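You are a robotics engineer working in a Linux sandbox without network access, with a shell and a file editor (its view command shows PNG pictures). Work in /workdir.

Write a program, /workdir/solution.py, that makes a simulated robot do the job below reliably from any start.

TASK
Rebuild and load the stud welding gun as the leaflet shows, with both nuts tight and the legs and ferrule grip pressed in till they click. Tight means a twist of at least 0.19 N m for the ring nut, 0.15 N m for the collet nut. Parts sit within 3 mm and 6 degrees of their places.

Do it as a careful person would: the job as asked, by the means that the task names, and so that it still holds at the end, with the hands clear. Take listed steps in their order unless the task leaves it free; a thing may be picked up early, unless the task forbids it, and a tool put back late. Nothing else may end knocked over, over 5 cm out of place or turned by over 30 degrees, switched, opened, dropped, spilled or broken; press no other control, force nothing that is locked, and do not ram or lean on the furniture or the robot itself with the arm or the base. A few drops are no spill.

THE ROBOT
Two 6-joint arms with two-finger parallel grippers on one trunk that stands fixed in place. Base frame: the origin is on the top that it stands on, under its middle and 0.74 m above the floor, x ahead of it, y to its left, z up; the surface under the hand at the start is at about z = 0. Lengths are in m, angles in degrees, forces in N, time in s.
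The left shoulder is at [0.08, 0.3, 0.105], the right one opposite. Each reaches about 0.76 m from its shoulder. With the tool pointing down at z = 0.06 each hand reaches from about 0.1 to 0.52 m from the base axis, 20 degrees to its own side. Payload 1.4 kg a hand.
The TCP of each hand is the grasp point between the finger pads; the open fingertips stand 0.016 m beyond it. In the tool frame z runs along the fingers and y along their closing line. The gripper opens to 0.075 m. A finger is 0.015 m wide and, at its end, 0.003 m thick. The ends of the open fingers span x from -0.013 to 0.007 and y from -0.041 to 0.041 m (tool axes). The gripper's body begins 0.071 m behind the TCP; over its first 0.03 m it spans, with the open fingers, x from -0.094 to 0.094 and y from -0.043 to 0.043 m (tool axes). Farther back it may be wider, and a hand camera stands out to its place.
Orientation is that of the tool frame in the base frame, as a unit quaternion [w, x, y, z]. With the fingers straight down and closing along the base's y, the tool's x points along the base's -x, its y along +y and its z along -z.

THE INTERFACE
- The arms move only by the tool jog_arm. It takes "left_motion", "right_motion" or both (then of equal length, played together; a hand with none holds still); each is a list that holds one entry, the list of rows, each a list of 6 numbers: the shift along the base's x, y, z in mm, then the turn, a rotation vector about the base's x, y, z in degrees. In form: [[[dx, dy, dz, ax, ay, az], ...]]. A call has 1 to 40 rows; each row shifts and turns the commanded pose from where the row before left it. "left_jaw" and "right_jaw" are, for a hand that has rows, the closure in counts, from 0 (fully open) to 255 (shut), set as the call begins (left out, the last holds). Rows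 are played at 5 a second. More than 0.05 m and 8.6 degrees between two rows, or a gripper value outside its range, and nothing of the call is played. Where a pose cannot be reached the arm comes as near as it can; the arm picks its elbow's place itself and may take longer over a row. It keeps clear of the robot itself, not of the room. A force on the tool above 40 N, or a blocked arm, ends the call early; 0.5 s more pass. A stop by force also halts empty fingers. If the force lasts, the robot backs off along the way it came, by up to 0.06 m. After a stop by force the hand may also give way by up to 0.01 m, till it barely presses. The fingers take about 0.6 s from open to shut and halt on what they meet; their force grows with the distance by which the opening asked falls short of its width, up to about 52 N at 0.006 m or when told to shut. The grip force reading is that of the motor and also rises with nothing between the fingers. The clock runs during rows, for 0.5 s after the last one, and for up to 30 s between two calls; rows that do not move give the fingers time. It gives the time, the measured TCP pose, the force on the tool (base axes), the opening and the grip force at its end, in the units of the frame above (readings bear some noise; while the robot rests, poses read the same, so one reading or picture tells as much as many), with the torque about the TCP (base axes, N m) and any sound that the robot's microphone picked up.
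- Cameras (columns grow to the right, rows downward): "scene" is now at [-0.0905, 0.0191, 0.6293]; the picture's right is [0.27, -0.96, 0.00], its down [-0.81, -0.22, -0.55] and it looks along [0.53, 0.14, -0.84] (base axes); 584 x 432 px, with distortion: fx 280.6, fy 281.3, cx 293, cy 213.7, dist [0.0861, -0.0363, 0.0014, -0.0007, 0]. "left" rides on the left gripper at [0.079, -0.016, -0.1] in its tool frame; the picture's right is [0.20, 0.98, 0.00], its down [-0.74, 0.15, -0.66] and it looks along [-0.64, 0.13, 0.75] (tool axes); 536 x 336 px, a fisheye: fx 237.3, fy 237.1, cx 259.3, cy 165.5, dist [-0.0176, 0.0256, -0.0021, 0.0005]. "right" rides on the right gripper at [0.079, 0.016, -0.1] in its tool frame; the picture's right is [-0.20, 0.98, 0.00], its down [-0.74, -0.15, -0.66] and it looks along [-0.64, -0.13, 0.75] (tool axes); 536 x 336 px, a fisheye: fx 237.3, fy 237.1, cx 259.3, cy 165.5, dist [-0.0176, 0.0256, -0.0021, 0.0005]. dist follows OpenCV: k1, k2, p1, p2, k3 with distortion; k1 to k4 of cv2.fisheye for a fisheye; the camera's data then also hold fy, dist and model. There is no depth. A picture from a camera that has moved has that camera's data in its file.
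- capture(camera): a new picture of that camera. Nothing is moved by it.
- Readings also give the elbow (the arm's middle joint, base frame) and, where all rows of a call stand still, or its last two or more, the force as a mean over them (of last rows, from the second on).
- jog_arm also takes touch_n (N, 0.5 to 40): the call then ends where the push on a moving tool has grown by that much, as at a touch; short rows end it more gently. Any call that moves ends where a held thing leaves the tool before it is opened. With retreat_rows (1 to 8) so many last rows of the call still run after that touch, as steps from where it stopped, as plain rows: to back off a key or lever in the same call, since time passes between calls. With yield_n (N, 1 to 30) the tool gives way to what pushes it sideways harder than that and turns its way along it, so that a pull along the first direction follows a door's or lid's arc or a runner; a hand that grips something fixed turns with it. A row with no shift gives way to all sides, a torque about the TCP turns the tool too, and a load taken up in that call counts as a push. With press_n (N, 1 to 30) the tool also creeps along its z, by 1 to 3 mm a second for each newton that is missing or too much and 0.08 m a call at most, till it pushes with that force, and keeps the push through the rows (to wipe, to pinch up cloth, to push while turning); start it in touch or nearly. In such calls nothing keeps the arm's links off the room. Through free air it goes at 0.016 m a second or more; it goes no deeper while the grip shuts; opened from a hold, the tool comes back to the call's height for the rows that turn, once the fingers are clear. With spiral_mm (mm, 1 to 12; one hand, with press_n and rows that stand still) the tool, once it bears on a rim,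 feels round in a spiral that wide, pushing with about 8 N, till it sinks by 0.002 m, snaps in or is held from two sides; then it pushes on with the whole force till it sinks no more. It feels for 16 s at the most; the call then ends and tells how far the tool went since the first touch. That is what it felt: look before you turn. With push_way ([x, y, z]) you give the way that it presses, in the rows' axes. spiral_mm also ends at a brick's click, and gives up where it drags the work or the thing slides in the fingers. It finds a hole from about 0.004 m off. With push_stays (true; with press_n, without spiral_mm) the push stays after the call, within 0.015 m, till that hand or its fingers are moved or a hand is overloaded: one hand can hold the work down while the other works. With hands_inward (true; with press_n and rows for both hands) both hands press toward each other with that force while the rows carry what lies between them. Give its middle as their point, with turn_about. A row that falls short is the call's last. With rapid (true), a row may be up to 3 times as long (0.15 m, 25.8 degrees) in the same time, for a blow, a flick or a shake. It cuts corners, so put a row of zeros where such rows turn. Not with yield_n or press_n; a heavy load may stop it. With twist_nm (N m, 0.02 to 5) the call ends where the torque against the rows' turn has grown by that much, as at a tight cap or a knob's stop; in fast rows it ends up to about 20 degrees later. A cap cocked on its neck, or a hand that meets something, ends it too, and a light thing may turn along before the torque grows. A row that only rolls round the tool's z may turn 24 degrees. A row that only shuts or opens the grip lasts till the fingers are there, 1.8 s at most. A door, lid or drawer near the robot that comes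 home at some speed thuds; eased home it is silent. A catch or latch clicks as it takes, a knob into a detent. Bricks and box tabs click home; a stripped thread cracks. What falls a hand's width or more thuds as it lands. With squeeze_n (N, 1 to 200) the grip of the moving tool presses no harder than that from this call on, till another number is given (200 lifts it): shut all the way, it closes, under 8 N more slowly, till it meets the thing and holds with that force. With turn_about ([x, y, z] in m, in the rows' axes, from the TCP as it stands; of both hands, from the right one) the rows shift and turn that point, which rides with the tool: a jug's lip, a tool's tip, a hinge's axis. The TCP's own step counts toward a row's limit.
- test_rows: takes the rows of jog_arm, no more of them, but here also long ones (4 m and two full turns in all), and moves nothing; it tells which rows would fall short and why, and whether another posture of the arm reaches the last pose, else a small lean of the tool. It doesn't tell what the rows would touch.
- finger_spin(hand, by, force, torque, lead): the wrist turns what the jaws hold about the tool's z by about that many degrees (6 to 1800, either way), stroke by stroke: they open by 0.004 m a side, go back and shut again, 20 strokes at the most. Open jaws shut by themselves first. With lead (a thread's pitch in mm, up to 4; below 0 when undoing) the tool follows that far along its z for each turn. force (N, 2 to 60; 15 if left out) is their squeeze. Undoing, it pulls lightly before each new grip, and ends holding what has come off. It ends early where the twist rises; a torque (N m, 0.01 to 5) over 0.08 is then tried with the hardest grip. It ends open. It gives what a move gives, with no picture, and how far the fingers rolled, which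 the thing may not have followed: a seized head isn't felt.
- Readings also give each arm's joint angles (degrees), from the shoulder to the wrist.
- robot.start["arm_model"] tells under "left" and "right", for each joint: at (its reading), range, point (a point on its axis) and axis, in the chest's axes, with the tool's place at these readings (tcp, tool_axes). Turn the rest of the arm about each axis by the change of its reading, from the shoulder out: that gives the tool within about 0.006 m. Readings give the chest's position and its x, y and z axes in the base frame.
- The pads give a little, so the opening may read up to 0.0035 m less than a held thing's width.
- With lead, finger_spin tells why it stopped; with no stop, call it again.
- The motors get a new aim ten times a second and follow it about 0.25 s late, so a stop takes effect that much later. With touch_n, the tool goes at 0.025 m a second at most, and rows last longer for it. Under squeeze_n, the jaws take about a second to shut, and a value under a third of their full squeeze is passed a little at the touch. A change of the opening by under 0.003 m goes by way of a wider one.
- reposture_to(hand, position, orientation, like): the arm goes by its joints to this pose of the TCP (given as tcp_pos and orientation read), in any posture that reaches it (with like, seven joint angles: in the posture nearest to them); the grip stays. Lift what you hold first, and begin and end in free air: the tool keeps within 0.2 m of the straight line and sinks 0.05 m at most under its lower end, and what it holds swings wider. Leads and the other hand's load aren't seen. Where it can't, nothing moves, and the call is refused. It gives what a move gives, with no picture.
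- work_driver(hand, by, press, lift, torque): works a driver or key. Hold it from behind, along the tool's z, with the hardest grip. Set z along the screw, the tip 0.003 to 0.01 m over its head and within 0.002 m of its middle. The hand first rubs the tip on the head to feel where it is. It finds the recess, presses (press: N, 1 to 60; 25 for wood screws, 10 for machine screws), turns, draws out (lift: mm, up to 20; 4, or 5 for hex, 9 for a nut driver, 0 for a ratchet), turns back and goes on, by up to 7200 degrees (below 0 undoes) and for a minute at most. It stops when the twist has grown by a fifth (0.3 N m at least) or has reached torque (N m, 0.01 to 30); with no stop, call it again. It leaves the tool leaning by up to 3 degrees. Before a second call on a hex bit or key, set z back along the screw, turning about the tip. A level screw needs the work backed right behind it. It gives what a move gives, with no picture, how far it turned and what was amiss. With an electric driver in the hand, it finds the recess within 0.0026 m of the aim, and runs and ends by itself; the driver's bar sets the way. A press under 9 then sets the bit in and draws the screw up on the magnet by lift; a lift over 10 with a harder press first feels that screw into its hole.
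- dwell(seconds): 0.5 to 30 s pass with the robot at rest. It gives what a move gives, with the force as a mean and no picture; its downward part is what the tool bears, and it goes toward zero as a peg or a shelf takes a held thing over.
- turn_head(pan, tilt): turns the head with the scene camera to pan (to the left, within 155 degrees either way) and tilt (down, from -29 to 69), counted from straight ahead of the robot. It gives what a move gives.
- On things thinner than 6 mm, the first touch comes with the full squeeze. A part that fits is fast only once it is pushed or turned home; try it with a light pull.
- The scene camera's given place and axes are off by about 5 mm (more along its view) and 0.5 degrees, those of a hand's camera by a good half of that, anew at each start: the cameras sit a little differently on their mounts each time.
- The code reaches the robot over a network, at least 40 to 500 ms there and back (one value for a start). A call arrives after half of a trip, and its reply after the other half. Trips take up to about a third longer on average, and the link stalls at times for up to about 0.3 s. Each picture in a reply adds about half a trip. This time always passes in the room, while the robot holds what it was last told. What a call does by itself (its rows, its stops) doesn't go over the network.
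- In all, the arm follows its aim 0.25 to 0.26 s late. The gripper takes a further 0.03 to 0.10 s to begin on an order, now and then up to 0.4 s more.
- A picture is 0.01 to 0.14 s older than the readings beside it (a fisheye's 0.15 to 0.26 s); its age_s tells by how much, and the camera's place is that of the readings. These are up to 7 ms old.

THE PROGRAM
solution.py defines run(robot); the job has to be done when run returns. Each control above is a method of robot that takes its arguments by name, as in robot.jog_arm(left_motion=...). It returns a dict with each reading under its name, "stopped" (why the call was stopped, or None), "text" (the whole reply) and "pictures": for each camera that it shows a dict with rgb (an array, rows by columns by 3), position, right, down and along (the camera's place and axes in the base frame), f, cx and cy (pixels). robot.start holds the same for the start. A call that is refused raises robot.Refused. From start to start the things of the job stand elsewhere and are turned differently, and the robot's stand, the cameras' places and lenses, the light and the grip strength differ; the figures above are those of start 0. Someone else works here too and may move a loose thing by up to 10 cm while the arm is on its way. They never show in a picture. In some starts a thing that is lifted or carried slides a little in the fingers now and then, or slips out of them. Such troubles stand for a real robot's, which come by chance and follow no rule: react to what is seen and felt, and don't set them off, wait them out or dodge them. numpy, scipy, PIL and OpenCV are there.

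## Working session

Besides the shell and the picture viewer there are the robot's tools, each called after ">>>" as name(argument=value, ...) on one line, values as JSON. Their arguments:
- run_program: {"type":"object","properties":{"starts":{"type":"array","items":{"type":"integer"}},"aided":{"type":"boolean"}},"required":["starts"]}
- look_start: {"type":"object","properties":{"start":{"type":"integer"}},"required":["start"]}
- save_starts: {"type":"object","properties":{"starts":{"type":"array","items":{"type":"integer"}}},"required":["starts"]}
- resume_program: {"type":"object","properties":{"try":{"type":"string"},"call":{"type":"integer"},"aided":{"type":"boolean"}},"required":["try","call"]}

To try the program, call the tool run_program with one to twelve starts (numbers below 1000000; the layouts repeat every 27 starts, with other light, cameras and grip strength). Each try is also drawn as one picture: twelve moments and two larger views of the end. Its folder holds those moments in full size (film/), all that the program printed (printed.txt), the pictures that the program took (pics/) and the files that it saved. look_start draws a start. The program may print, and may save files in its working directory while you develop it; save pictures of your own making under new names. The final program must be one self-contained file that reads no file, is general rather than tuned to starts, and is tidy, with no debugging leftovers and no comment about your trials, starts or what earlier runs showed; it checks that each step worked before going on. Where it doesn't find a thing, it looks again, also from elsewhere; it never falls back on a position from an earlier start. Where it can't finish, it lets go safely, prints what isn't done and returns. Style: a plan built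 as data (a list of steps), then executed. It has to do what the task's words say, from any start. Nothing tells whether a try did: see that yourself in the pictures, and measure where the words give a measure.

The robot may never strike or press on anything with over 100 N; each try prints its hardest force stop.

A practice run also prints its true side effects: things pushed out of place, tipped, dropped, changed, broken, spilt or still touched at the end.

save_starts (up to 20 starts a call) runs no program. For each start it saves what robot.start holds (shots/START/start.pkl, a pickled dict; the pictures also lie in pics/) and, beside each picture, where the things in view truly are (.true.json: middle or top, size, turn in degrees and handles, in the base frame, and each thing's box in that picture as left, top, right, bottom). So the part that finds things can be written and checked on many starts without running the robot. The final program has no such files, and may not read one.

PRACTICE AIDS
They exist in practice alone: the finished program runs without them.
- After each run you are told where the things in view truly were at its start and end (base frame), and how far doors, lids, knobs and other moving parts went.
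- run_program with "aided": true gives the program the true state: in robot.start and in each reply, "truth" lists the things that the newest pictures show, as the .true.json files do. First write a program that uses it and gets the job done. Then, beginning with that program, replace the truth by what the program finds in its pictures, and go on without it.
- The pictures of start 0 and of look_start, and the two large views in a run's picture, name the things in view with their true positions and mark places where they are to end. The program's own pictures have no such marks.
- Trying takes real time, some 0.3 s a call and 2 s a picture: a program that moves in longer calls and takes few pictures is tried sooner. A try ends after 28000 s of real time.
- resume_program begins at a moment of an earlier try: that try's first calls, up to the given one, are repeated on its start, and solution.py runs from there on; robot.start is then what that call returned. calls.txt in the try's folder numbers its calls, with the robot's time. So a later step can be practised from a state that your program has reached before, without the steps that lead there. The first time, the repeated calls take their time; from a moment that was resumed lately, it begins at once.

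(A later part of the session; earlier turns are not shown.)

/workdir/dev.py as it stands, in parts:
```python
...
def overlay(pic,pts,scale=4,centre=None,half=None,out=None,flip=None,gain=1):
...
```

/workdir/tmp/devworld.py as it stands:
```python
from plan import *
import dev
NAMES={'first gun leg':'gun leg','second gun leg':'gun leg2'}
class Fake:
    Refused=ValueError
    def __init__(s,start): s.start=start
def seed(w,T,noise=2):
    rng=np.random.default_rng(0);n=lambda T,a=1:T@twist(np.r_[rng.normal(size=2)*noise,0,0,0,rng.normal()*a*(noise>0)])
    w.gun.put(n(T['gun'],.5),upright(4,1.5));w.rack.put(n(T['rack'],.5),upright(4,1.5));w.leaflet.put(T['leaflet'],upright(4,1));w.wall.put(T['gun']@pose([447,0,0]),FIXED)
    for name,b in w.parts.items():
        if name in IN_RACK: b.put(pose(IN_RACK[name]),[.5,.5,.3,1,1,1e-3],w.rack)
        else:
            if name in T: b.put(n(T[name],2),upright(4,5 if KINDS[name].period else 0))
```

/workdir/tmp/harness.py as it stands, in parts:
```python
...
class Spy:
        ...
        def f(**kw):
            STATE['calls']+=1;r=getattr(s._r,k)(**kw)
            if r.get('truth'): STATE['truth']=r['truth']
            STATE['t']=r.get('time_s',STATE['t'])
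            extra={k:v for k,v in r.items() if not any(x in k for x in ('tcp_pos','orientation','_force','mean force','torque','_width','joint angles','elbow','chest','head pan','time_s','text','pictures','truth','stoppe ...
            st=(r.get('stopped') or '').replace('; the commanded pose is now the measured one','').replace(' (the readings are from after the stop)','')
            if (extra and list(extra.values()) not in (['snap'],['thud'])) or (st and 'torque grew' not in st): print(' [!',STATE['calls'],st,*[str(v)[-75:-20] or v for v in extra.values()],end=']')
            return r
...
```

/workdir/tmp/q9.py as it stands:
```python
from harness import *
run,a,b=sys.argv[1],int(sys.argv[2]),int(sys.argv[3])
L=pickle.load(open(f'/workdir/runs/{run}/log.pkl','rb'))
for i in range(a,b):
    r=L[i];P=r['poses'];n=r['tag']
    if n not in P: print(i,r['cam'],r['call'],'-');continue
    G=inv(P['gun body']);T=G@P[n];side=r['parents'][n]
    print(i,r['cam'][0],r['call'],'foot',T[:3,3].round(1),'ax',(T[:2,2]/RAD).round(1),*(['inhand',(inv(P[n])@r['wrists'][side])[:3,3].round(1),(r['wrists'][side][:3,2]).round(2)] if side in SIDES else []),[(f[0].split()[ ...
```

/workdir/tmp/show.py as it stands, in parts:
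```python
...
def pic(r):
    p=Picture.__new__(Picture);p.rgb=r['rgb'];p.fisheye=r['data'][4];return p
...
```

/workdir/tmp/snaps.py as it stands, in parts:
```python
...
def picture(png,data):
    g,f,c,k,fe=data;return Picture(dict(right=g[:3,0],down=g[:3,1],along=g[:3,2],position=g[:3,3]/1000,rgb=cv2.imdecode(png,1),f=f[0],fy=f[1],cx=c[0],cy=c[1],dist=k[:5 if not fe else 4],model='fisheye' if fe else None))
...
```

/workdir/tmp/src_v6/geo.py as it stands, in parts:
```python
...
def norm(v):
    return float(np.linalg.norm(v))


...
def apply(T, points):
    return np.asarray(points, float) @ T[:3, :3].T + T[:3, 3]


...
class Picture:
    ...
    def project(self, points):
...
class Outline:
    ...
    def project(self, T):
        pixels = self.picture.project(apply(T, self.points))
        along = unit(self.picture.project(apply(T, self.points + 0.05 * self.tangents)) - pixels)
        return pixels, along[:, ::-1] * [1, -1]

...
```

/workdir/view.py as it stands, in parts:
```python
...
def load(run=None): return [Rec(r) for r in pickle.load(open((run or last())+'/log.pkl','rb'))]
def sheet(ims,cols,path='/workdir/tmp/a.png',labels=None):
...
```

>>> run_program(starts=[291,268,246,247,248,249,250,251,254,255], aided=true)

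```text
start 291: the program ran to its end; ended at 1076 s after 614 calls; force stops 0; side effects: none; picture: runs/043_start291/film.png
truly, at the start (base frame, m): plunge spring middle [0.231, -0.118, 0.011], turned -104.0 degrees; gun piston middle [0.139, 0.098, 0.029], turned 101.0 degrees; dust bellows middle [0.114, 0.169, 0.011], turned -106.0 degrees; stud collet middle [0.477, -0.272, 0.019], turned 139.0 degrees; long weld stud middle [0.442, -0.117, 0.029], turned -45.0 degrees; foot plate middle [0.304, -0.277, 0.006], turned 157.0 degrees; ceramic ferrule middle [0.341, 0.065, 0.008], turned -24.0 degrees; ring nut middle [0.208, 0.245, 0.008], turned 174.0 degrees; collet nut middle [0.076, 0.035, 0.008], turned 146.0 degrees; gun leg middle [0.477, -0.152, 0.063], turned -45.0 degrees; gun leg middle [0.513, -0.187, 0.063], turned -45.0 degrees; ferrule grip middle [0.207, -0.171, 0.01], turned 74.0 degrees; leaflet middle [0.265, 0.417, 0.133], turned -42.0 degrees
truly, at the end (base frame, m): gun piston middle [0.234, 0.021, 0.141], turned 135.0 degrees; dust bellows middle [0.233, 0.021, 0.142], turned -109.0 degrees; stud collet middle [0.234, 0.021, 0.173], turned -173.0 degrees; foot plate middle [0.233, 0.021, 0.2], turned -45.0 degrees; ceramic ferrule middle [0.234, 0.021, 0.214], turned -94.0 degrees; ring nut middle [0.233, 0.021, 0.123], turned 130.0 degrees; collet nut middle [0.234, 0.021, 0.166], turned -160.0 degrees; gun leg middle [0.201, 0.054, 0.149], turned 25.0 degrees; gun leg middle [0.266, -0.011, 0.149], turned 45.0 degrees; ferrule grip middle [0.233, 0.021, 0.205], turned 119.0 degrees; leaflet middle [0.265, 0.417, 0.133], turned -42.0 degrees
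 |survey t0 c15 |spring t58 SLID [-1  0 -2  0 -8  0] d=114.5 |piston t95 d=110.6 |nut t131 d=119.4 |nut t193 619 no 0.05 1078 0.48 |bellows t329 170:169 d=131.9 |collet t388 d=154.0 |nut t425 SLID [ 3  0 -3  0 10  0] 170:169/159 d=159.3 |nut t505 1086 0.49 |stud t650 d=174.1 |leg t698 114:116/104 d=90.2c |leg t755 114:115/114/115 114:115/115/114 114:115
  !! c477 i140 does not go in @ run [265 -13 183] t0 true (201,54 z90-208 t0 y25) (266,-10 z124-242 t4 y45) 114:115/103 d=90.0c |plate t881 d=194.9 |grip t933 205:206 d=196.1c |ferrule t972
  !! c571 i171 is not where it was @ take [340  62   8] t0 true (341,65 z0-16 t0 y-24) d=207.2
The gun is rebuilt and loaded.
real 904 s cpu 159 s

start 268: the program ran to its end; ended at 1209 s after 593 calls; force stops 0; side effects: none; picture: runs/043_start268/film.png
truly, at the start (base frame, m): plunge spring middle [0.178, 0.034, 0.011], turned -83.0 degrees; gun piston middle [0.331, 0.173, 0.029], turned 167.0 degrees; dust bellows middle [0.339, 0.432, 0.011], turned -79.0 degrees; stud collet middle [0.42, -0.212, 0.019], turned 170.0 degrees; long weld stud middle [0.33, -0.195, 0.029], turned -90.0 degrees; foot plate middle [0.185, -0.226, 0.006], turned -39.0 degrees; ceramic ferrule middle [0.004, -0.188, 0.008], turned -159.0 degrees; ring nut middle [0.393, 0.088, 0.008], turned 114.0 degrees; collet nut middle [0.279, 0.237, 0.008], turned 22.0 degrees; gun leg middle [0.33, -0.245, 0.063], turned -90.0 degrees; gun leg middle [0.33, -0.295, 0.063], turned -90.0 degrees; ferrule grip middle [0.403, -0.016, 0.01], turned 1.0 degrees; leaflet middle [0.483, 0.388, 0.133], turned -91.0 degrees
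truly, at the end (base frame, m): dust bellows middle [0.28, 0.05, 0.142], turned -96.0 degrees; stud collet middle [0.28, 0.05, 0.173], turned -97.0 degrees; foot plate middle [0.28, 0.05, 0.2], turned 90.0 degrees; ceramic ferrule middle [0.28, 0.05, 0.214], turned 147.0 degrees; ring nut middle [0.28, 0.05, 0.123], turned 169.0 degrees; collet nut middle [0.28, 0.05, 0.166], turned -19.0 degrees; gun leg middle [0.28, 0.096, 0.149], turned -120.0 degrees; gun leg middle [0.28, 0.004, 0.149], turned -20.0 degrees; ferrule grip middle [0.28, 0.05, 0.205], turned -59.0 degrees; leaflet middle [0.483, 0.388, 0.133], turned -91.0 degrees
 |survey t0 c15 |spring t59 d=115.7 |piston t106 d=110.6 |nut t146 d=119.1 |nut t203 1096 0.45 |bellows t368 170:170/170/161 d=131.7 |collet t450 d=153.5 |nut t501 d=160.8 |nut t556 1099 0.56 |stud t716 192:192/181 d=172.5 |leg t780 114:115/115/115 114:115/105 d=89.8c |leg t903 114:114/104 d=90.4c |plate t976 d=194.5 |grip t1027 d=194.7c |ferrule t1075 214.5:214/208 d=208.9
The gun is rebuilt and loaded.
real 883 s cpu 116 s

start 246: the program ran to its end; ended at 931 s after 526 calls; force stops 0; side effects: none; picture: runs/043_start246/film.png
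truly, at the start (base frame, m): plunge spring middle [0.463, 0.045, 0.011], turned 107.0 degrees; gun piston middle [0.593, 0.364, 0.029], turned -173.0 degrees; dust bellows middle [0.549, 0.317, 0.011], turned -129.0 degrees; stud collet middle [0.279, -0.129, 0.019], turned 175.0 degrees; long weld stud middle [0.237, -0.018, 0.029], turned -135.0 degrees; foot plate middle [0.209, 0.312, 0.006], turned -114.0 degrees; ceramic ferrule middle [0.27, -0.087, 0.008], turned 47.0 degrees; ring nut middle [0.361, 0.447, 0.008], turned -47.0 degrees; collet nut middle [0.513, 0.375, 0.008], turned 142.0 degrees; gun leg middle [0.202, -0.053, 0.063], turned -135.0 degrees; gun leg middle [0.166, -0.088, 0.063], turned -135.0 degrees; ferrule grip middle [0.37, 0.291, 0.01], turned -117.0 degrees; leaflet middle [0.766, 0.198, 0.133], turned -154.0 degrees
truly, at the end (base frame, m): gun piston middle [0.375, 0.191, 0.141], turned -136.0 degrees; dust bellows middle [0.374, 0.191, 0.142], turned -154.0 degrees; stud collet middle [0.374, 0.191, 0.173], turned -132.0 degrees; long weld stud middle [0.374, 0.191, 0.198], turned -65.0 degrees; foot plate middle [0.374, 0.191, 0.2], turned -135.0 degrees; ceramic ferrule middle [0.374, 0.191, 0.214], turned 156.0 degrees; ring nut middle [0.375, 0.191, 0.123], turned -112.0 degrees; collet nut middle [0.375, 0.191, 0.166], turned 156.0 degrees; gun leg middle [0.407, 0.223, 0.149], turned -65.0 degrees; gun leg middle [0.342, 0.158, 0.149], turned -166.0 degrees; ferrule grip middle [0.374, 0.191, 0.205], turned -123.0 degrees
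 |survey t0 c15 |spring t44 d=115.2 |piston t89 SLID [ 4  1 -2  0  4  5] 125:124 d=113.8 |nut t138 d=118.7 |nut t184 1081 0.58 |bellows t308 d=131.2 |collet t352 d=153.7 |nut t397 d=160.9 |nut t440 1085 0.88 |stud t580 d=172.4 |leg t625 d=89.5c |leg t672 114:114 d=89.1c |plate t718 d=194.2 |grip t799 d=194.2c |ferrule t841
  !! c489 i144 is not where it was @ take [260 -84   8] t0 true (270,-87 z0-16 t0 y47) d=208.4 seat [-0.   0.1 -1.6  0.2 -0.1]
The gun is rebuilt and loaded.
real 706 s cpu 94 s

start 247: the program ran to its end; ended at 1069 s after 496 calls; force stops 0; side effects: none; picture: runs/043_start247/film.png
truly, at the start (base frame, m): plunge spring middle [0.289, 0.103, 0.011], turned 148.0 degrees; gun piston middle [0.548, 0.463, 0.029], turned 81.0 degrees; dust bellows middle [0.503, 0.338, 0.011], turned 164.0 degrees; stud collet middle [0.147, 0.043, 0.019], turned -47.0 degrees; long weld stud middle [0.237, -0.018, 0.029], turned -135.0 degrees; foot plate middle [0.214, 0.214, 0.006], turned 142.0 degrees; ceramic ferrule middle [0.375, -0.115, 0.008], turned 102.0 degrees; ring nut middle [0.285, 0.404, 0.008], turned 18.0 degrees; collet nut middle [0.292, 0.302, 0.008], turned 13.0 degrees; gun leg middle [0.202, -0.053, 0.063], turned -135.0 degrees; gun leg middle [0.166, -0.088, 0.063], turned -135.0 degrees; ferrule grip middle [0.373, 0.039, 0.01], turned -177.0 degrees; leaflet middle [0.778, 0.255, 0.133], turned -134.0 degrees
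truly, at the end (base frame, m): gun piston middle [0.375, 0.191, 0.141], turned 44.0 degrees; dust bellows middle [0.374, 0.191, 0.142], turned 139.0 degrees; stud collet middle [0.375, 0.191, 0.173], turned -6.0 degrees; long weld stud middle [0.375, 0.191, 0.198], turned -105.0 degrees; foot plate middle [0.374, 0.191, 0.2], turned -135.0 degrees; ceramic ferrule middle [0.374, 0.191, 0.214], turned 133.0 degrees; ring nut middle [0.375, 0.191, 0.123], turned -87.0 degrees; collet nut middle [0.375, 0.191, 0.166], turned -72.0 degrees; gun leg middle [0.407, 0.223, 0.149], turned -65.0 degrees; gun leg middle [0.342, 0.158, 0.149], turned -165.0 degrees; ferrule grip middle [0.374, 0.191, 0.205], turned 147.0 degrees
 |survey t0 c15 |spring t54 d=114.8 |piston t103 d=110.5 |nut t146 d=119.1 |nut t200 1091 0.82 |bellows t346 d=130.9 |collet t402 d=153.4 |nut t452 d=160.8 |nut t505 1084 0.65 |stud t656 d=172.1 |leg t711 114:113 d=89.1c |leg t771 d=84.0c |plate t827 d=194.5 |grip t949 d=194.6c |ferrule t1001 SLID [-2  0  4  0  0  0] d=209.8
The gun is rebuilt and loaded.
real 761 s cpu 97 s

start 248: the program ran to its end; ended at 936 s after 500 calls; force stops 0; side effects: none; picture: runs/043_start248/film.png
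truly, at the start (base frame, m): plunge spring middle [0.505, 0.181, 0.011], turned -77.0 degrees; gun piston middle [0.564, 0.284, 0.029], turned -51.0 degrees; dust bellows middle [0.497, 0.269, 0.011], turned 79.0 degrees; stud collet middle [0.114, 0.137, 0.019], turned 175.0 degrees; long weld stud middle [0.237, -0.018, 0.029], turned -135.0 degrees; foot plate middle [0.38, -0.145, 0.006], turned 88.0 degrees; ceramic ferrule middle [0.217, 0.091, 0.008], turned -1.0 degrees; ring nut middle [0.19, 0.3, 0.008], turned -103.0 degrees; collet nut middle [0.363, 0.497, 0.008], turned -59.0 degrees; gun leg middle [0.202, -0.053, 0.063], turned -135.0 degrees; gun leg middle [0.166, -0.088, 0.063], turned -135.0 degrees; ferrule grip middle [0.384, 0.041, 0.01], turned -42.0 degrees; leaflet middle [0.729, 0.185, 0.133], turned -132.0 degrees
truly, at the end (base frame, m): gun piston middle [0.375, 0.191, 0.141], turned -47.0 degrees; dust bellows middle [0.375, 0.191, 0.142], turned 72.0 degrees; stud collet middle [0.375, 0.191, 0.173], turned -139.0 degrees; long weld stud middle [0.375, 0.191, 0.198], turned -5.0 degrees; foot plate middle [0.375, 0.192, 0.2], turned -135.0 degrees; ceramic ferrule middle [0.375, 0.192, 0.214], turned -26.0 degrees; ring nut middle [0.375, 0.191, 0.123], turned -48.0 degrees; collet nut middle [0.375, 0.191, 0.166], turned -85.0 degrees; gun leg middle [0.407, 0.223, 0.149], turned -65.0 degrees; gun leg middle [0.342, 0.158, 0.149], turned -165.0 degrees; ferrule grip middle [0.375, 0.192, 0.205], turned -83.0 degrees
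 |survey t0 c15 |spring t48 d=113.2 |piston t95 d=110.6 |nut t137 d=119.0 |nut t185 1078 0.75 |bellows t312 d=130.8 |collet t362 d=153.7 |nut t408 d=160.8 |nut t456 1098 0.64 |stud t606 d=172.7 |leg t658 114:116/106 d=90.1c |leg t729 d=88.2c |plate t778 d=194.6 |grip t835 d=194.6c |ferrule t882 d=209.5
The gun is rebuilt and loaded.
real 717 s cpu 88 s

start 249: the program ran to its end; ended at 894 s after 520 calls; force stops 0; side effects: none; picture: runs/043_start249/film.png
truly, at the start (base frame, m): plunge spring middle [0.35, 0.269, 0.011], turned 132.0 degrees; gun piston middle [0.306, 0.285, 0.029], turned -148.0 degrees; dust bellows middle [0.191, 0.169, 0.011], turned -109.0 degrees; stud collet middle [0.248, -0.117, 0.019], turned -8.0 degrees; long weld stud middle [0.38, -0.145, 0.029], turned -90.0 degrees; foot plate middle [0.476, -0.176, 0.006], turned -127.0 degrees; ceramic ferrule middle [0.331, -0.252, 0.008], turned 65.0 degrees; ring nut middle [0.171, 0.037, 0.008], turned 31.0 degrees; collet nut middle [0.254, 0.239, 0.008], turned 78.0 degrees; gun leg middle [0.38, -0.195, 0.063], turned -90.0 degrees; gun leg middle [0.38, -0.245, 0.063], turned -90.0 degrees; ferrule grip middle [0.257, -0.071, 0.01], turned -126.0 degrees; leaflet middle [0.61, 0.311, 0.133], turned -98.0 degrees
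truly, at the end (base frame, m): gun piston middle [0.33, 0.1, 0.141], turned 179.0 degrees; dust bellows middle [0.33, 0.1, 0.142], turned -19.0 degrees; stud collet middle [0.33, 0.1, 0.173], turned 68.0 degrees; foot plate middle [0.329, 0.1, 0.2], turned -90.0 degrees; ceramic ferrule middle [0.329, 0.1, 0.214], turned 106.0 degrees; ring nut middle [0.33, 0.1, 0.123], turned 118.0 degrees; collet nut middle [0.33, 0.1, 0.166], turned 2.0 degrees; gun leg middle [0.33, 0.146, 0.149], turned -39.0 degrees; gun leg middle [0.33, 0.054, 0.149], turned -60.0 degrees; ferrule grip middle [0.329, 0.1, 0.205], turned -98.0 degrees
 |survey t0 c15 |spring t49 d=112.3 |piston t91 125:126/115 d=110.8 |nut t135 d=118.9 |nut t184 1082 0.62 |bellows t310 d=131.3 |collet t355 d=154.0 |nut t402 d=160.9 |nut t443 1088 0.49 |stud t587 d=172.7 |leg t627 114:113/106 d=88.3c |leg t689 114:115/115/100 d=90.3c |plate t759 208:207 d=194.9 |grip t803 d=193.7c |ferrule t846 214.5:214 d=207.6
The gun is rebuilt and loaded.
real 716 s cpu 98 s

start 250: the program ran to its end; ended at 946 s after 499 calls; force stops 0; side effects: none; picture: runs/043_start250/film.png
truly, at the start (base frame, m): plunge spring middle [0.454, 0.294, 0.011], turned 123.0 degrees; gun piston middle [0.366, 0.306, 0.029], turned -150.0 degrees; dust bellows middle [0.35, 0.233, 0.011], turned 58.0 degrees; stud collet middle [0.295, -0.112, 0.019], turned -29.0 degrees; long weld stud middle [0.38, -0.145, 0.029], turned -90.0 degrees; foot plate middle [0.192, 0.204, 0.006], turned -143.0 degrees; ceramic ferrule middle [0.234, 0.077, 0.008], turned 138.0 degrees; ring nut middle [0.238, -0.033, 0.008], turned 55.0 degrees; collet nut middle [0.242, 0.355, 0.008], turned 104.0 degrees; gun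 leg middle [0.38, -0.195, 0.063], turned -90.0 degrees; gun leg middle [0.38, -0.245, 0.063], turned -90.0 degrees; ferrule grip middle [0.489, -0.18, 0.01], turned 116.0 degrees; leaflet middle [0.623, 0.329, 0.133], turned -96.0 degrees
truly, at the end (base frame, m): gun piston middle [0.33, 0.1, 0.141], turned 179.0 degrees; dust bellows middle [0.33, 0.1, 0.142], turned 50.0 degrees; stud collet middle [0.33, 0.1, 0.173], turned 12.0 degrees; foot plate middle [0.33, 0.101, 0.2], turned -90.0 degrees; ceramic ferrule middle [0.33, 0.101, 0.214], turned 117.0 degrees; ring nut middle [0.33, 0.1, 0.123], turned 96.0 degrees; collet nut middle [0.33, 0.1, 0.166], turned -16.0 degrees; gun leg middle [0.33, 0.146, 0.149], turned -61.0 degrees; gun leg middle [0.33, 0.054, 0.149], turned -60.0 degrees; ferrule grip middle [0.33, 0.101, 0.205], turned 126.0 degrees
 |survey t0 c15 |spring t53 d=112.5 |piston t100 125:125 d=111.2 |nut t141 d=118.5 |nut t197 592 no 0.03 817 no 0.07 1080 0.72 |bellows t341 d=131.1 |collet t390 d=153.5 |nut t437 d=160.5 |nut t485 1084 0.42 |stud t628 d=172.6 |leg t672 114:113 d=88.4c |leg t730 d=90.8c |plate t778 d=195.1 |grip t829 205:205 d=194.7c |ferrule t879 d=207.7
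The gun is rebuilt and loaded.
real 725 s cpu 95 s

start 251: the program ran to its end; ended at 924 s after 506 calls; force stops 0; side effects: none; picture: runs/043_start251/film.png
truly, at the start (base frame, m): plunge spring middle [0.368, -0.062, 0.011], turned -93.0 degrees; gun piston middle [0.386, 0.242, 0.029], turned 138.0 degrees; dust bellows middle [0.248, 0.157, 0.011], turned -165.0 degrees; stud collet middle [0.283, -0.333, 0.019], turned 21.0 degrees; long weld stud middle [0.38, -0.195, 0.029], turned -90.0 degrees; foot plate middle [0.215, -0.085, 0.006], turned -160.0 degrees; ceramic ferrule middle [0.495, -0.248, 0.008], turned -76.0 degrees; ring nut middle [0.132, 0.027, 0.008], turned 161.0 degrees; collet nut middle [0.461, 0.187, 0.008], turned 46.0 degrees; gun leg middle [0.38, -0.245, 0.063], turned -90.0 degrees; gun leg middle [0.38, -0.295, 0.063], turned -90.0 degrees; ferrule grip middle [0.469, -0.145, 0.01], turned -122.0 degrees; leaflet middle [0.638, 0.336, 0.133], turned -83.0 degrees
truly, at the end (base frame, m): gun piston middle [0.33, 0.05, 0.141], turned 90.0 degrees; dust bellows middle [0.33, 0.05, 0.142], turned 157.0 degrees; stud collet middle [0.33, 0.05, 0.173], turned 150.0 degrees; foot plate middle [0.33, 0.05, 0.2], turned -90.0 degrees; ceramic ferrule middle [0.331, 0.051, 0.214], turned -58.0 degrees; ring nut middle [0.33, 0.05, 0.123], turned 161.0 degrees; collet nut middle [0.33, 0.05, 0.166], turned 12.0 degrees; gun leg middle [0.33, 0.096, 0.149], turned -122.0 degrees; gun leg middle [0.33, 0.004, 0.149], turned -40.0 degrees; ferrule grip middle [0.33, 0.05, 0.205], turned -161.0 degrees
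 |survey t0 c15 |spring t50 SLID [ 2  0  3  0 12  0] SLID [ -1   0  -4   0 -10   0] d=113.6 |piston t94 d=111.4 |nut t129 d=118.3 |nut t184 166 no 0.06 1083 0.50 |bellows t329 d=130.8 |collet t386/157 d=154.0 |nut t440 d=160.9 |nut t482 1085 0.61 |stud t616 d=171.8 |leg t655 114:113 d=88.6c |leg t708 114:115/102 d=88.9c |plate t766 d=194.4 |grip t809 d=195.0c |ferrule t857 d=209.1
The gun is rebuilt and loaded.
real 724 s cpu 103 s

start 254: the program ran to its end; ended at 1071 s after 553 calls; force stops 0; side effects: none; picture: runs/043_start254/film.png
truly, at the start (base frame, m): plunge spring middle [0.135, 0.061, 0.011], turned -24.0 degrees; gun piston middle [0.281, 0.257, 0.029], turned -39.0 degrees; dust bellows middle [0.199, 0.341, 0.011], turned 15.0 degrees; stud collet middle [0.429, 0.144, 0.019], turned 93.0 degrees; long weld stud middle [0.33, -0.145, 0.029], turned -90.0 degrees; foot plate middle [0.185, -0.371, 0.006], turned -134.0 degrees; ceramic ferrule middle [0.147, 0.013, 0.008], turned 74.0 degrees; ring nut middle [0.265, -0.027, 0.008], turned 4.0 degrees; collet nut middle [0.276, 0.464, 0.008], turned 178.0 degrees; gun leg middle [0.33, -0.195, 0.063], turned -90.0 degrees; gun leg middle [0.33, -0.245, 0.063], turned -90.0 degrees; ferrule grip middle [0.262, -0.162, 0.01], turned -75.0 degrees; leaflet middle [0.576, 0.408, 0.133], turned -90.0 degrees
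truly, at the end (base frame, m): gun piston middle [0.28, 0.1, 0.141], turned -92.0 degrees; dust bellows middle [0.28, 0.1, 0.142], turned 14.0 degrees; stud collet middle [0.28, 0.1, 0.173], turned 102.0 degrees; long weld stud middle [0.28, 0.1, 0.198], turned -91.0 degrees; foot plate middle [0.28, 0.1, 0.2], turned 90.0 degrees; ceramic ferrule middle [0.279, 0.1, 0.214], turned 112.0 degrees; ring nut middle [0.28, 0.1, 0.123], turned 5.0 degrees; collet nut middle [0.28, 0.1, 0.166], turned 96.0 degrees; gun leg middle [0.28, 0.146, 0.149], turned -60.0 degrees; gun leg middle [0.28, 0.054, 0.149], turned -40.0 degrees; ferrule grip middle [0.28, 0.1, 0.205], turned -66.0 degrees; leaflet middle [0.576, 0.408, 0.133], turned -90.0 degrees
 |survey t0 c15 |spring t55 SLID [ -3   0  -3   0 -13   0] d=115.3 |piston t117 d=110.6 |nut t157 d=118.3 |nut t211 1081 0.67 |bellows t336 d=130.6 |collet t382 d=154.1 |nut t426 d=160.7 |nut t477 1102 0.54 |stud t629 d=172.5 |leg t670 d=88.7c |leg t726
  !! c372 i106 is not where it was @ take [ 327 -245   63] t0 true (280,146 z90-208 t0 y-60) (330,-245 z4-122 t0 y-90) 114:115/105 d=90.2c |plate t869 d=194.5 |grip t961 d=194.5c |ferrule t1011 d=206.9
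The gun is rebuilt and loaded.
real 811 s cpu 126 s

start 255: the program ran to its end; ended at 1887 s after 984 calls; force stops 0; side effects: none; picture: runs/043_start255/film.png
truly, at the start (base frame, m): plunge spring middle [0.174, 0.061, 0.011], turned -152.0 degrees; gun piston middle [0.351, 0.34, 0.029], turned 38.0 degrees; dust bellows middle [0.345, 0.426, 0.011], turned -18.0 degrees; stud collet middle [0.435, 0.096, 0.019], turned 156.0 degrees; long weld stud middle [0.38, -0.095, 0.029], turned -90.0 degrees; foot plate middle [0.287, -0.245, 0.006], turned 175.0 degrees; ceramic ferrule middle [0.292, 0.029, 0.008], turned 56.0 degrees; ring nut middle [0.245, 0.465, 0.008], turned 35.0 degrees; collet nut middle [0.189, 0.131, 0.008], turned 119.0 degrees; gun leg middle [0.38, -0.145, 0.063], turned -90.0 degrees; gun leg middle [0.38, -0.195, 0.063], turned -90.0 degrees; ferrule grip middle [0.523, 0.082, 0.01], turned 97.0 degrees; leaflet middle [0.636, 0.485, 0.133], turned -98.0 degrees
truly, at the end (base frame, m): gun piston middle [0.33, 0.15, 0.141], turned -1.0 degrees; dust bellows middle [0.33, 0.15, 0.142], turned -38.0 degrees; stud collet middle [0.33, 0.15, 0.173], turned 138.0 degrees; long weld stud middle [0.33, 0.15, 0.198], turned 0.0 degrees; foot plate middle [0.33, 0.15, 0.2], turned -90.0 degrees; ceramic ferrule middle [0.33, 0.15, 0.214], turned 67.0 degrees; ring nut middle [0.33, 0.15, 0.123], turned -36.0 degrees; collet nut middle [0.33, 0.15, 0.166], turned -170.0 degrees; gun leg middle [0.33, 0.196, 0.149], turned -53.0 degrees; gun leg middle [0.33, 0.104, 0.149], turned -80.0 degrees; ferrule grip middle [0.33, 0.15, 0.205], turned 10.0 degrees
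 |survey t0 c15 |spring t59 d=114.3 |piston t107 125:125 d=110.9 |nut t147 d=119.1 |nut t193 1085 0.57 |bellows t324 d=130.7 |collet t375 d=154.1 |nut t417 [! 205 stopped in row 9 (left hand): the held thing left the tool thud]
  !! c205 i67 the left arm was stopped @ travel [284 125 220] t6 true (215,192 z0-16 t180 y-125) 192:192 170:170/170/170/168/168
  !! c294 i91 sticks above its seat @ g [333 145 212] t0 true (332,151 z205-221 t180 y-106) 192:193/191/192 170:172/170/170 d=165.5 seat [ 0.3 -0.2  6.9  0.2  0. ]
  !! c390 i118 is not in its seat @ do [331 144 177] t0 true (330,150 z170-186 t180 y-117)/168 d=165.8 seat [ 1.1 -0.2  7.2 -1.3  0.3]
  !! c439 i132 is not in its seat @ do [332 145 177] t1 true (331,151 z170-186 t180 y-117)/169/169 170:169/169/169 170:169
  !! c501 i147 does not go in @ run [330 144 208] t0 true (329,149 z200-216 t179 y-117)/179/169/169 170:169/169/169
  !! c574 i165 does not go in @ run [334 144 213] t0 true (332,149 z205-221 t180 y-178)
  !! c595 i170 has moved @ fetch [258 -89  16] t94 true (258,-85 z0-26 t90 y88) d=159.7 |nut t1238 1087 0.36 |stud t1395 d=172.5 |leg t1444 d=89.1c |leg t1507 114:115/114/114 114:115/114/115 114:115
  !! c833 i238 does not go in @ run [332  99 186] t0 true (330,196 z90-208 t0 y-53) (331,106 z126-244 t1 y-80) 114:116/103 d=91.0c |plate t1663 d=194.8 |grip t1716 d=194.6c |ferrule t1812 214.5:214/207 d=207.6
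The gun is rebuilt and loaded.
real 1507 s cpu 216 s
```

```bash
cd /workdir && ./py tmp/q9.py 043_start291 117 146; cat > tmp/foot.py <<'EOF'
import sys
from show import *
from harness import *
run=sys.argv[1];L=load('/workdir/runs/'+run);h=int(sys.argv[2]);ims=[];lab=[]
for i in map(int,sys.argv[3:]):
    r=L[i];p=pic(r);P=r['poses'];n=r['tag'];back=inv(r['camT'])
    c=p.project(apply(back@P[n],(0,0,12)))
    pts=[f[2] for f in r['fits'] if f[0]==n][-1:]+[f[2] for f in r['fits'] if f[0]=='gun body'][-1:]
    hh=h*p.f[0]/norm(apply(back@P[n],(0,0,0)))
    for q in ([],pts):
        ims.append(overlay(p,q,centre=tuple(c),half=(hh*0.7,hh),out=240,gain=1.3));lab.append(str(i))
sheet(ims,min(8,len(ims)),'/workdir/tmp/a.png',labels=lab)
EOF
./py tmp/foot.py 043_start291 32 119 120 121 122 123 124 125 126 127 128 129 130
```

```text
117 r 409 foot [  50.2 -345.3    3.7] ax [-1.2  0.5] [('leg', 0.76), ('leg', 0.81)]
118 r 414 foot [  47.9 -343.3   40.6] ax [-0.5 -0.4] inhand [-3.6  2.1 80.5] [ 0.48  0.14 -0.87] [('leg', 0.75)]
119 r 416 foot [  0.7 -49.7 125.3] ax [-0.3  1.4] inhand [-3.8  2.2 80.1] [-0.12  0.47 -0.87] [('body', 0.63), ('body', 0.63), ('leg', 0.73)]
120 l 417 foot [  0.3 -49.9 125.3] ax [0.1 1.7] inhand [-3.9  2.3 80. ] [-0.12  0.47 -0.87] [('body', 0.54), ('body', 0.56), ('leg', 0.57)]
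121 r 419 foot [  0.6 -48.1 119.3] ax [-0.1  0.8] inhand [-4.5  2.7 80.1] [-0.13  0.49 -0.86] [('body', 0.66), ('body', 0.65), ('leg', 0.74)]
122 l 420 foot [  0.6 -48.  119.3] ax [0.  0.8] inhand [-4.6  2.8 80.1] [-0.13  0.49 -0.86] [('body', 0.55), ('body', 0.57), ('leg', 0.61)]
123 r 425 foot [  0.9 -45.9 114.7] ax [-0.6 -0.1] inhand [-4.7  2.9 80.1] [-0.14  0.51 -0.85] [('body', 0.64), ('body', 0.65), ('leg', 0.76)]
124 r 427 foot [ -0.9 -46.4 117.5] ax [ 0.4 -0. ] inhand [-4.8  2.9 80.1] [-0.14  0.5  -0.86] [('body', 0.64), ('body', 0.64), ('leg', 0.66)]
125 l 428 foot [ -2.7 -49.3 117.5] ax [1.7 2.1] inhand [-4.7  2.9 80. ] [-0.14  0.5  -0.86] [('body', 0.56), ('body', 0.57), ('leg', 0.67)]
126 r 435 foot [  0.8 -47.  114.7] ax [-0.6  0. ] inhand [-4.7  2.9 80. ] [-0.14  0.54 -0.83] [('body', 0.68), ('body', 0.68), ('leg', 0.74)]
127 r 437 foot [ -1.  -45.8 117.4] ax [0.4 0.1] inhand [-4.9  3.  80.1] [-0.14  0.5  -0.86] [('body', 0.64), ('body', 0.64), ('leg', 0.65)]
128 l 438 foot [ -3.  -49.5 117.5] ax [1.9 2.7] inhand [-4.9  3.1 79.8] [-0.14  0.5  -0.86] [('body', 0.55), ('body', 0.57), ('leg', 0.65)]
129 r 445 foot [ -0.3 -45.7 115.3] ax [-0.5 -0.1] inhand [-4.9  3.  79.8] [-0.15  0.55 -0.82] [('body', 0.67), ('body', 0.67), ('leg', 0.71)]
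130 r 447 foot [  0.3 -46.7 117.3] ax [ 0.3 -0.1] inhand [-5.   3.1 80.1] [-0.14  0.5  -0.85] [('body', 0.63), ('body', 0.64), ('leg', 0.74)]
131 l 448 foot [  0.2 -46.7 117.3] ax [ 0.3 -0.1] inhand [-5.   3.1 80.1] [-0.14  0.5  -0.85] [('body', 0.55), ('body', 0.56), ('leg', 0.55)]
132 r 451 foot [  0.8 -46.4 114.9] ax [-0.6  0. ] inhand [-4.9  3.  80.1] [-0.13  0.51 -0.85] [('body', 0.64), ('body', 0.65), ('leg', 0.76)]
133 r 453 foot [ -0.6 -46.6 117.7] ax [0.6 0.1] inhand [-5.1  3.1 80.1] [-0.14  0.5  -0.86] [('body', 0.64), ('body', 0.64), ('leg', 0.72)]
134 l 454 foot [ -2.6 -49.9 117.7] ax [2.  2.5] inhand [-5.1  3.2 79.9] [-0.14  0.5  -0.86] [('body', 0.55), ('body', 0.56), ('leg', 0.66)]
135 r 461 foot [  4.1 -46.5 115. ] ax [-1.1 -0.1] inhand [-4.7  2.9 79.9] [-0.14  0.55 -0.82] [('body', 0.66), ('body', 0.66), ('leg', 0.67)]
136 r 463 foot [ -0.2 -47.1 118.1] ax [0.2 0. ] inhand [-4.8  3.  80. ] [-0.14  0.5  -0.85] [('body', 0.64), ('body', 0.65), ('leg', 0.73)]
137 l 464 foot [ -0.  -46.9 118. ] ax [0.2 0.1] inhand [-5.1  3.1 80.1] [-0.14  0.5  -0.85] [('body', 0.55), ('body', 0.57), ('leg', 0.6)]
138 r 471 foot [  0.7 -46.5 114.9] ax [-0.5  0.3] inhand [-5.   3.1 80.1] [-0.13  0.51 -0.85] [('body', 0.65), ('body', 0.65), ('leg', 0.75)]
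139 r 473 foot [ -0.6 -46.2 117.4] ax [0.5 0.1] inhand [-5.1  3.2 80.1] [-0.14  0.5  -0.86] [('body', 0.63), ('body', 0.65), ('leg', 0.71)]
140 l 474 foot [ -2.8 -49.9 117.5] ax [2.1 2.7] inhand [-5.1  3.2 79.9] [-0.14  0.5  -0.86] [('body', 0.55), ('body', 0.56), ('leg', 0.63)]
141 r 482 foot [ -1.2 -47.  126.7] ax [0.2 0.2] inhand [-4.8  3.  79.9] [-0.15  0.54 -0.83] [('body', 0.69), ('body', 0.7), ('leg', 0.74)]
142 l 483 foot [  0.9 -43.4 126.8] ax [-1.3 -2.4] inhand [-4.7  2.9 80.1] [-0.15  0.54 -0.83] [('body', 0.59), ('body', 0.6), ('leg', 0.35)]
143 r 485 foot [  1.6 -46.5 120.1] ax [-0.2  0.2] inhand [-4.7  2.9 80.1] [-0.13  0.5  -0.86] [('body', 0.67), ('body', 0.67), ('leg', 0.74)]
144 l 486 foot [  1.6 -46.6 120.1] ax [-0.2  0.3] inhand [-4.8  3.  80.1] [-0.13  0.5  -0.86] [('body', 0.58), ('body', 0.59), ('leg', 0.42)]
145 r 491 foot [ -1.  -45.1 115. ] ax [-0.4 -0.1] inhand [-5.3  3.4 80.2] [-0.14  0.51 -0.85] [('body', 0.65), ('body', 0.66), ('leg', 0.69)]Traceback (most recent call last):
  File "/workdir/tmp/foot.py", line 7, in <module>
    c=p.project(apply(back@P[n],(0,0,12)))
  File "/workdir/src/geo.py", line 331, in project
    X, k = np.asarray(points, float), self.k
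                                      ^^^^^^
AttributeError: 'Picture' object has no attribute 'k'
```

View /workdir/tmp/a.png

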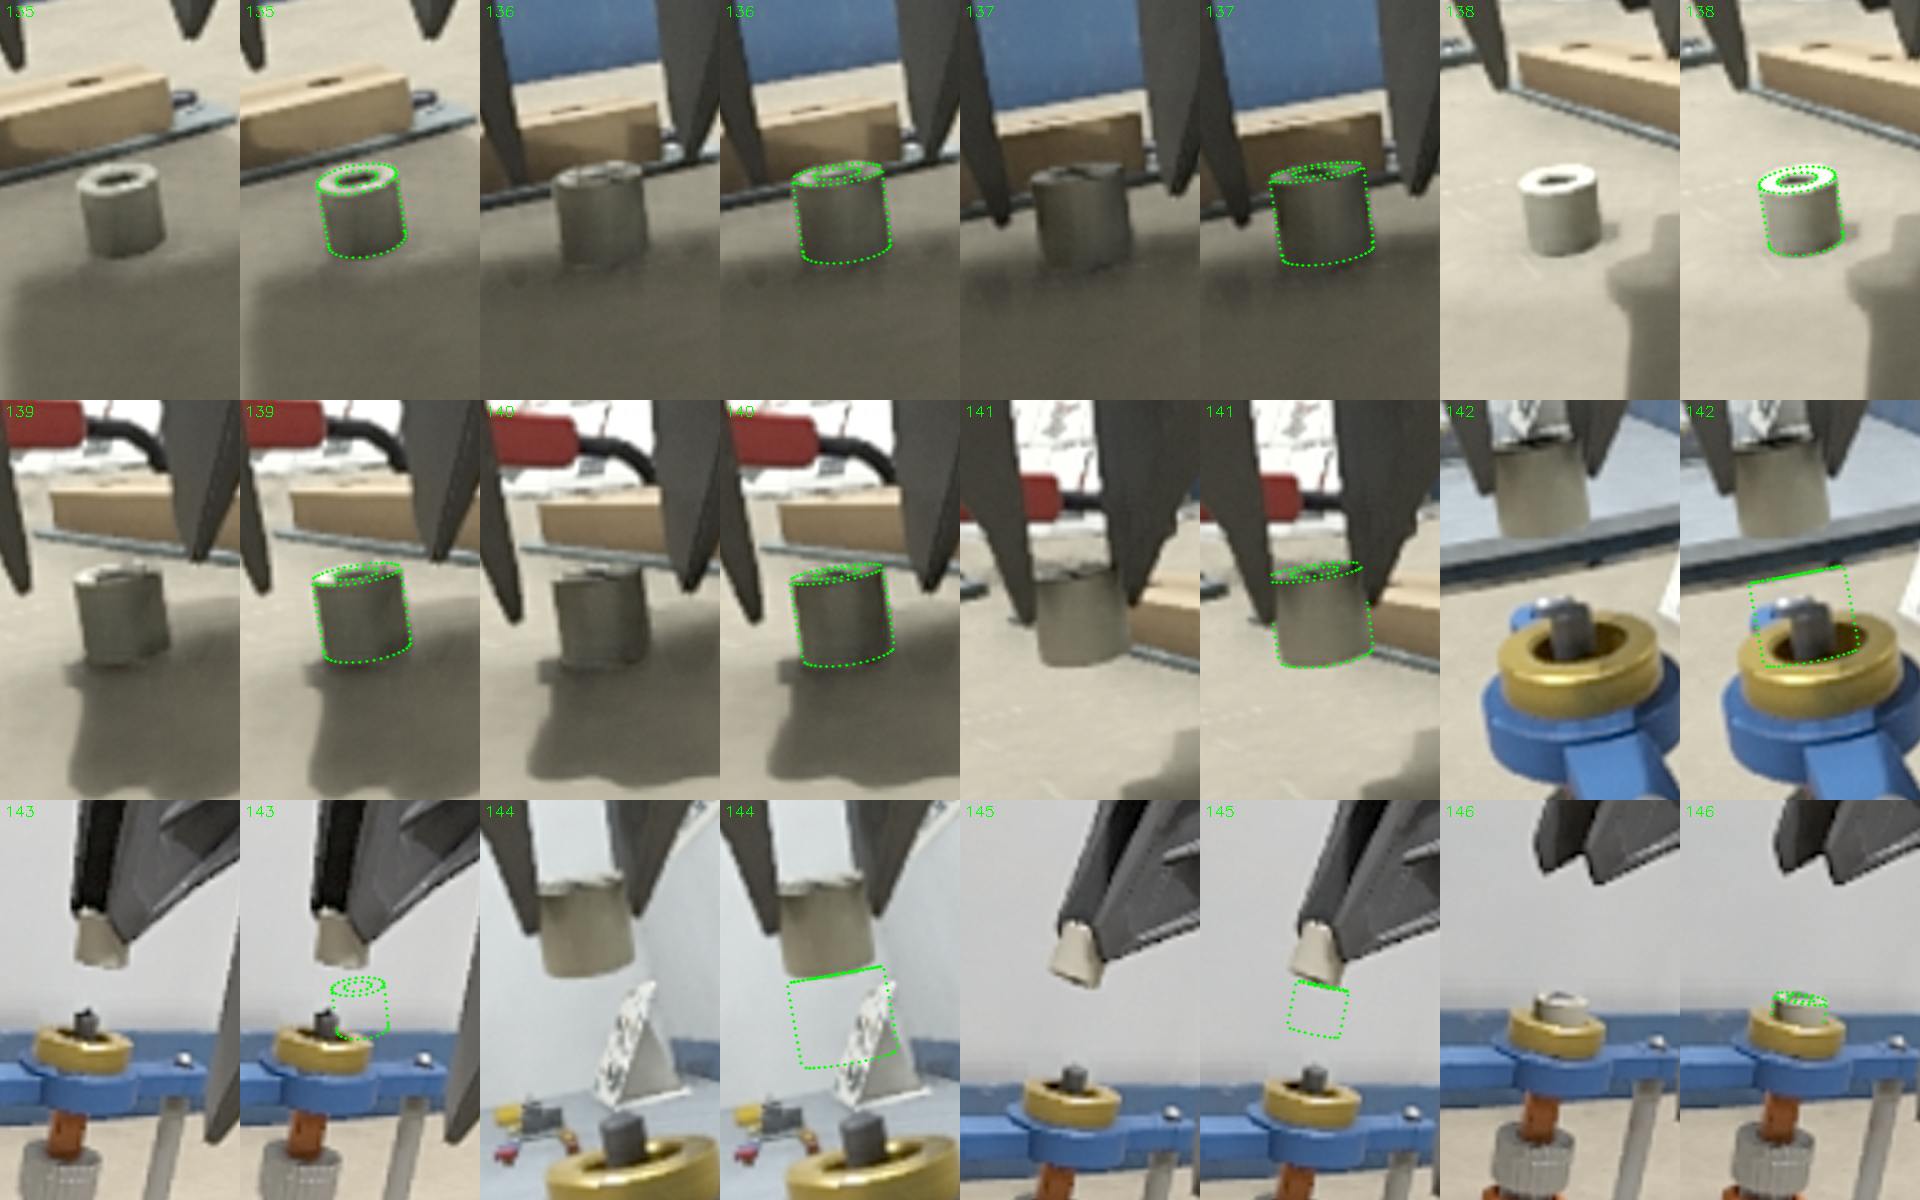

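```bash
cd /workdir && cat > tmp/foot.py <<'EOF'
import sys
from show import load,overlay,pic,sheet
from snaps import *
run=sys.argv[1];L=load('/workdir/runs/'+run);h=int(sys.argv[2]);zc=float(sys.argv[3]);ims=[];lab=[]
for i in map(int,sys.argv[4:]):
    r=L[i];p=picture(r['jpg'],r['data']);P=r['poses'];n=r['tag'];back=inv(r['camT'])
    c=p.project(apply(back@P[n],(0,0,zc)))
    pts=[f[2] for f in r['fits'] if f[0]==n][-1:]+[f[2] for f in r['fits'] if f[0]=='gun body'][-1:]
    hh=h*p.f[0]/norm(apply(back@P[n],(0,0,0)))
    for q in ([],pts):
        ims.append(overlay(pic(r),q,centre=tuple(c),half=(hh*0.5,hh),out=240,gain=1.3));lab.append(str(i))
sheet(ims,min(8,len(ims)),'/workdir/tmp/a.png',labels=lab)
EOF
./py tmp/foot.py 043_start291 80 50 123 124 125 126 128 131 142 144
```

```text
(no output)
```

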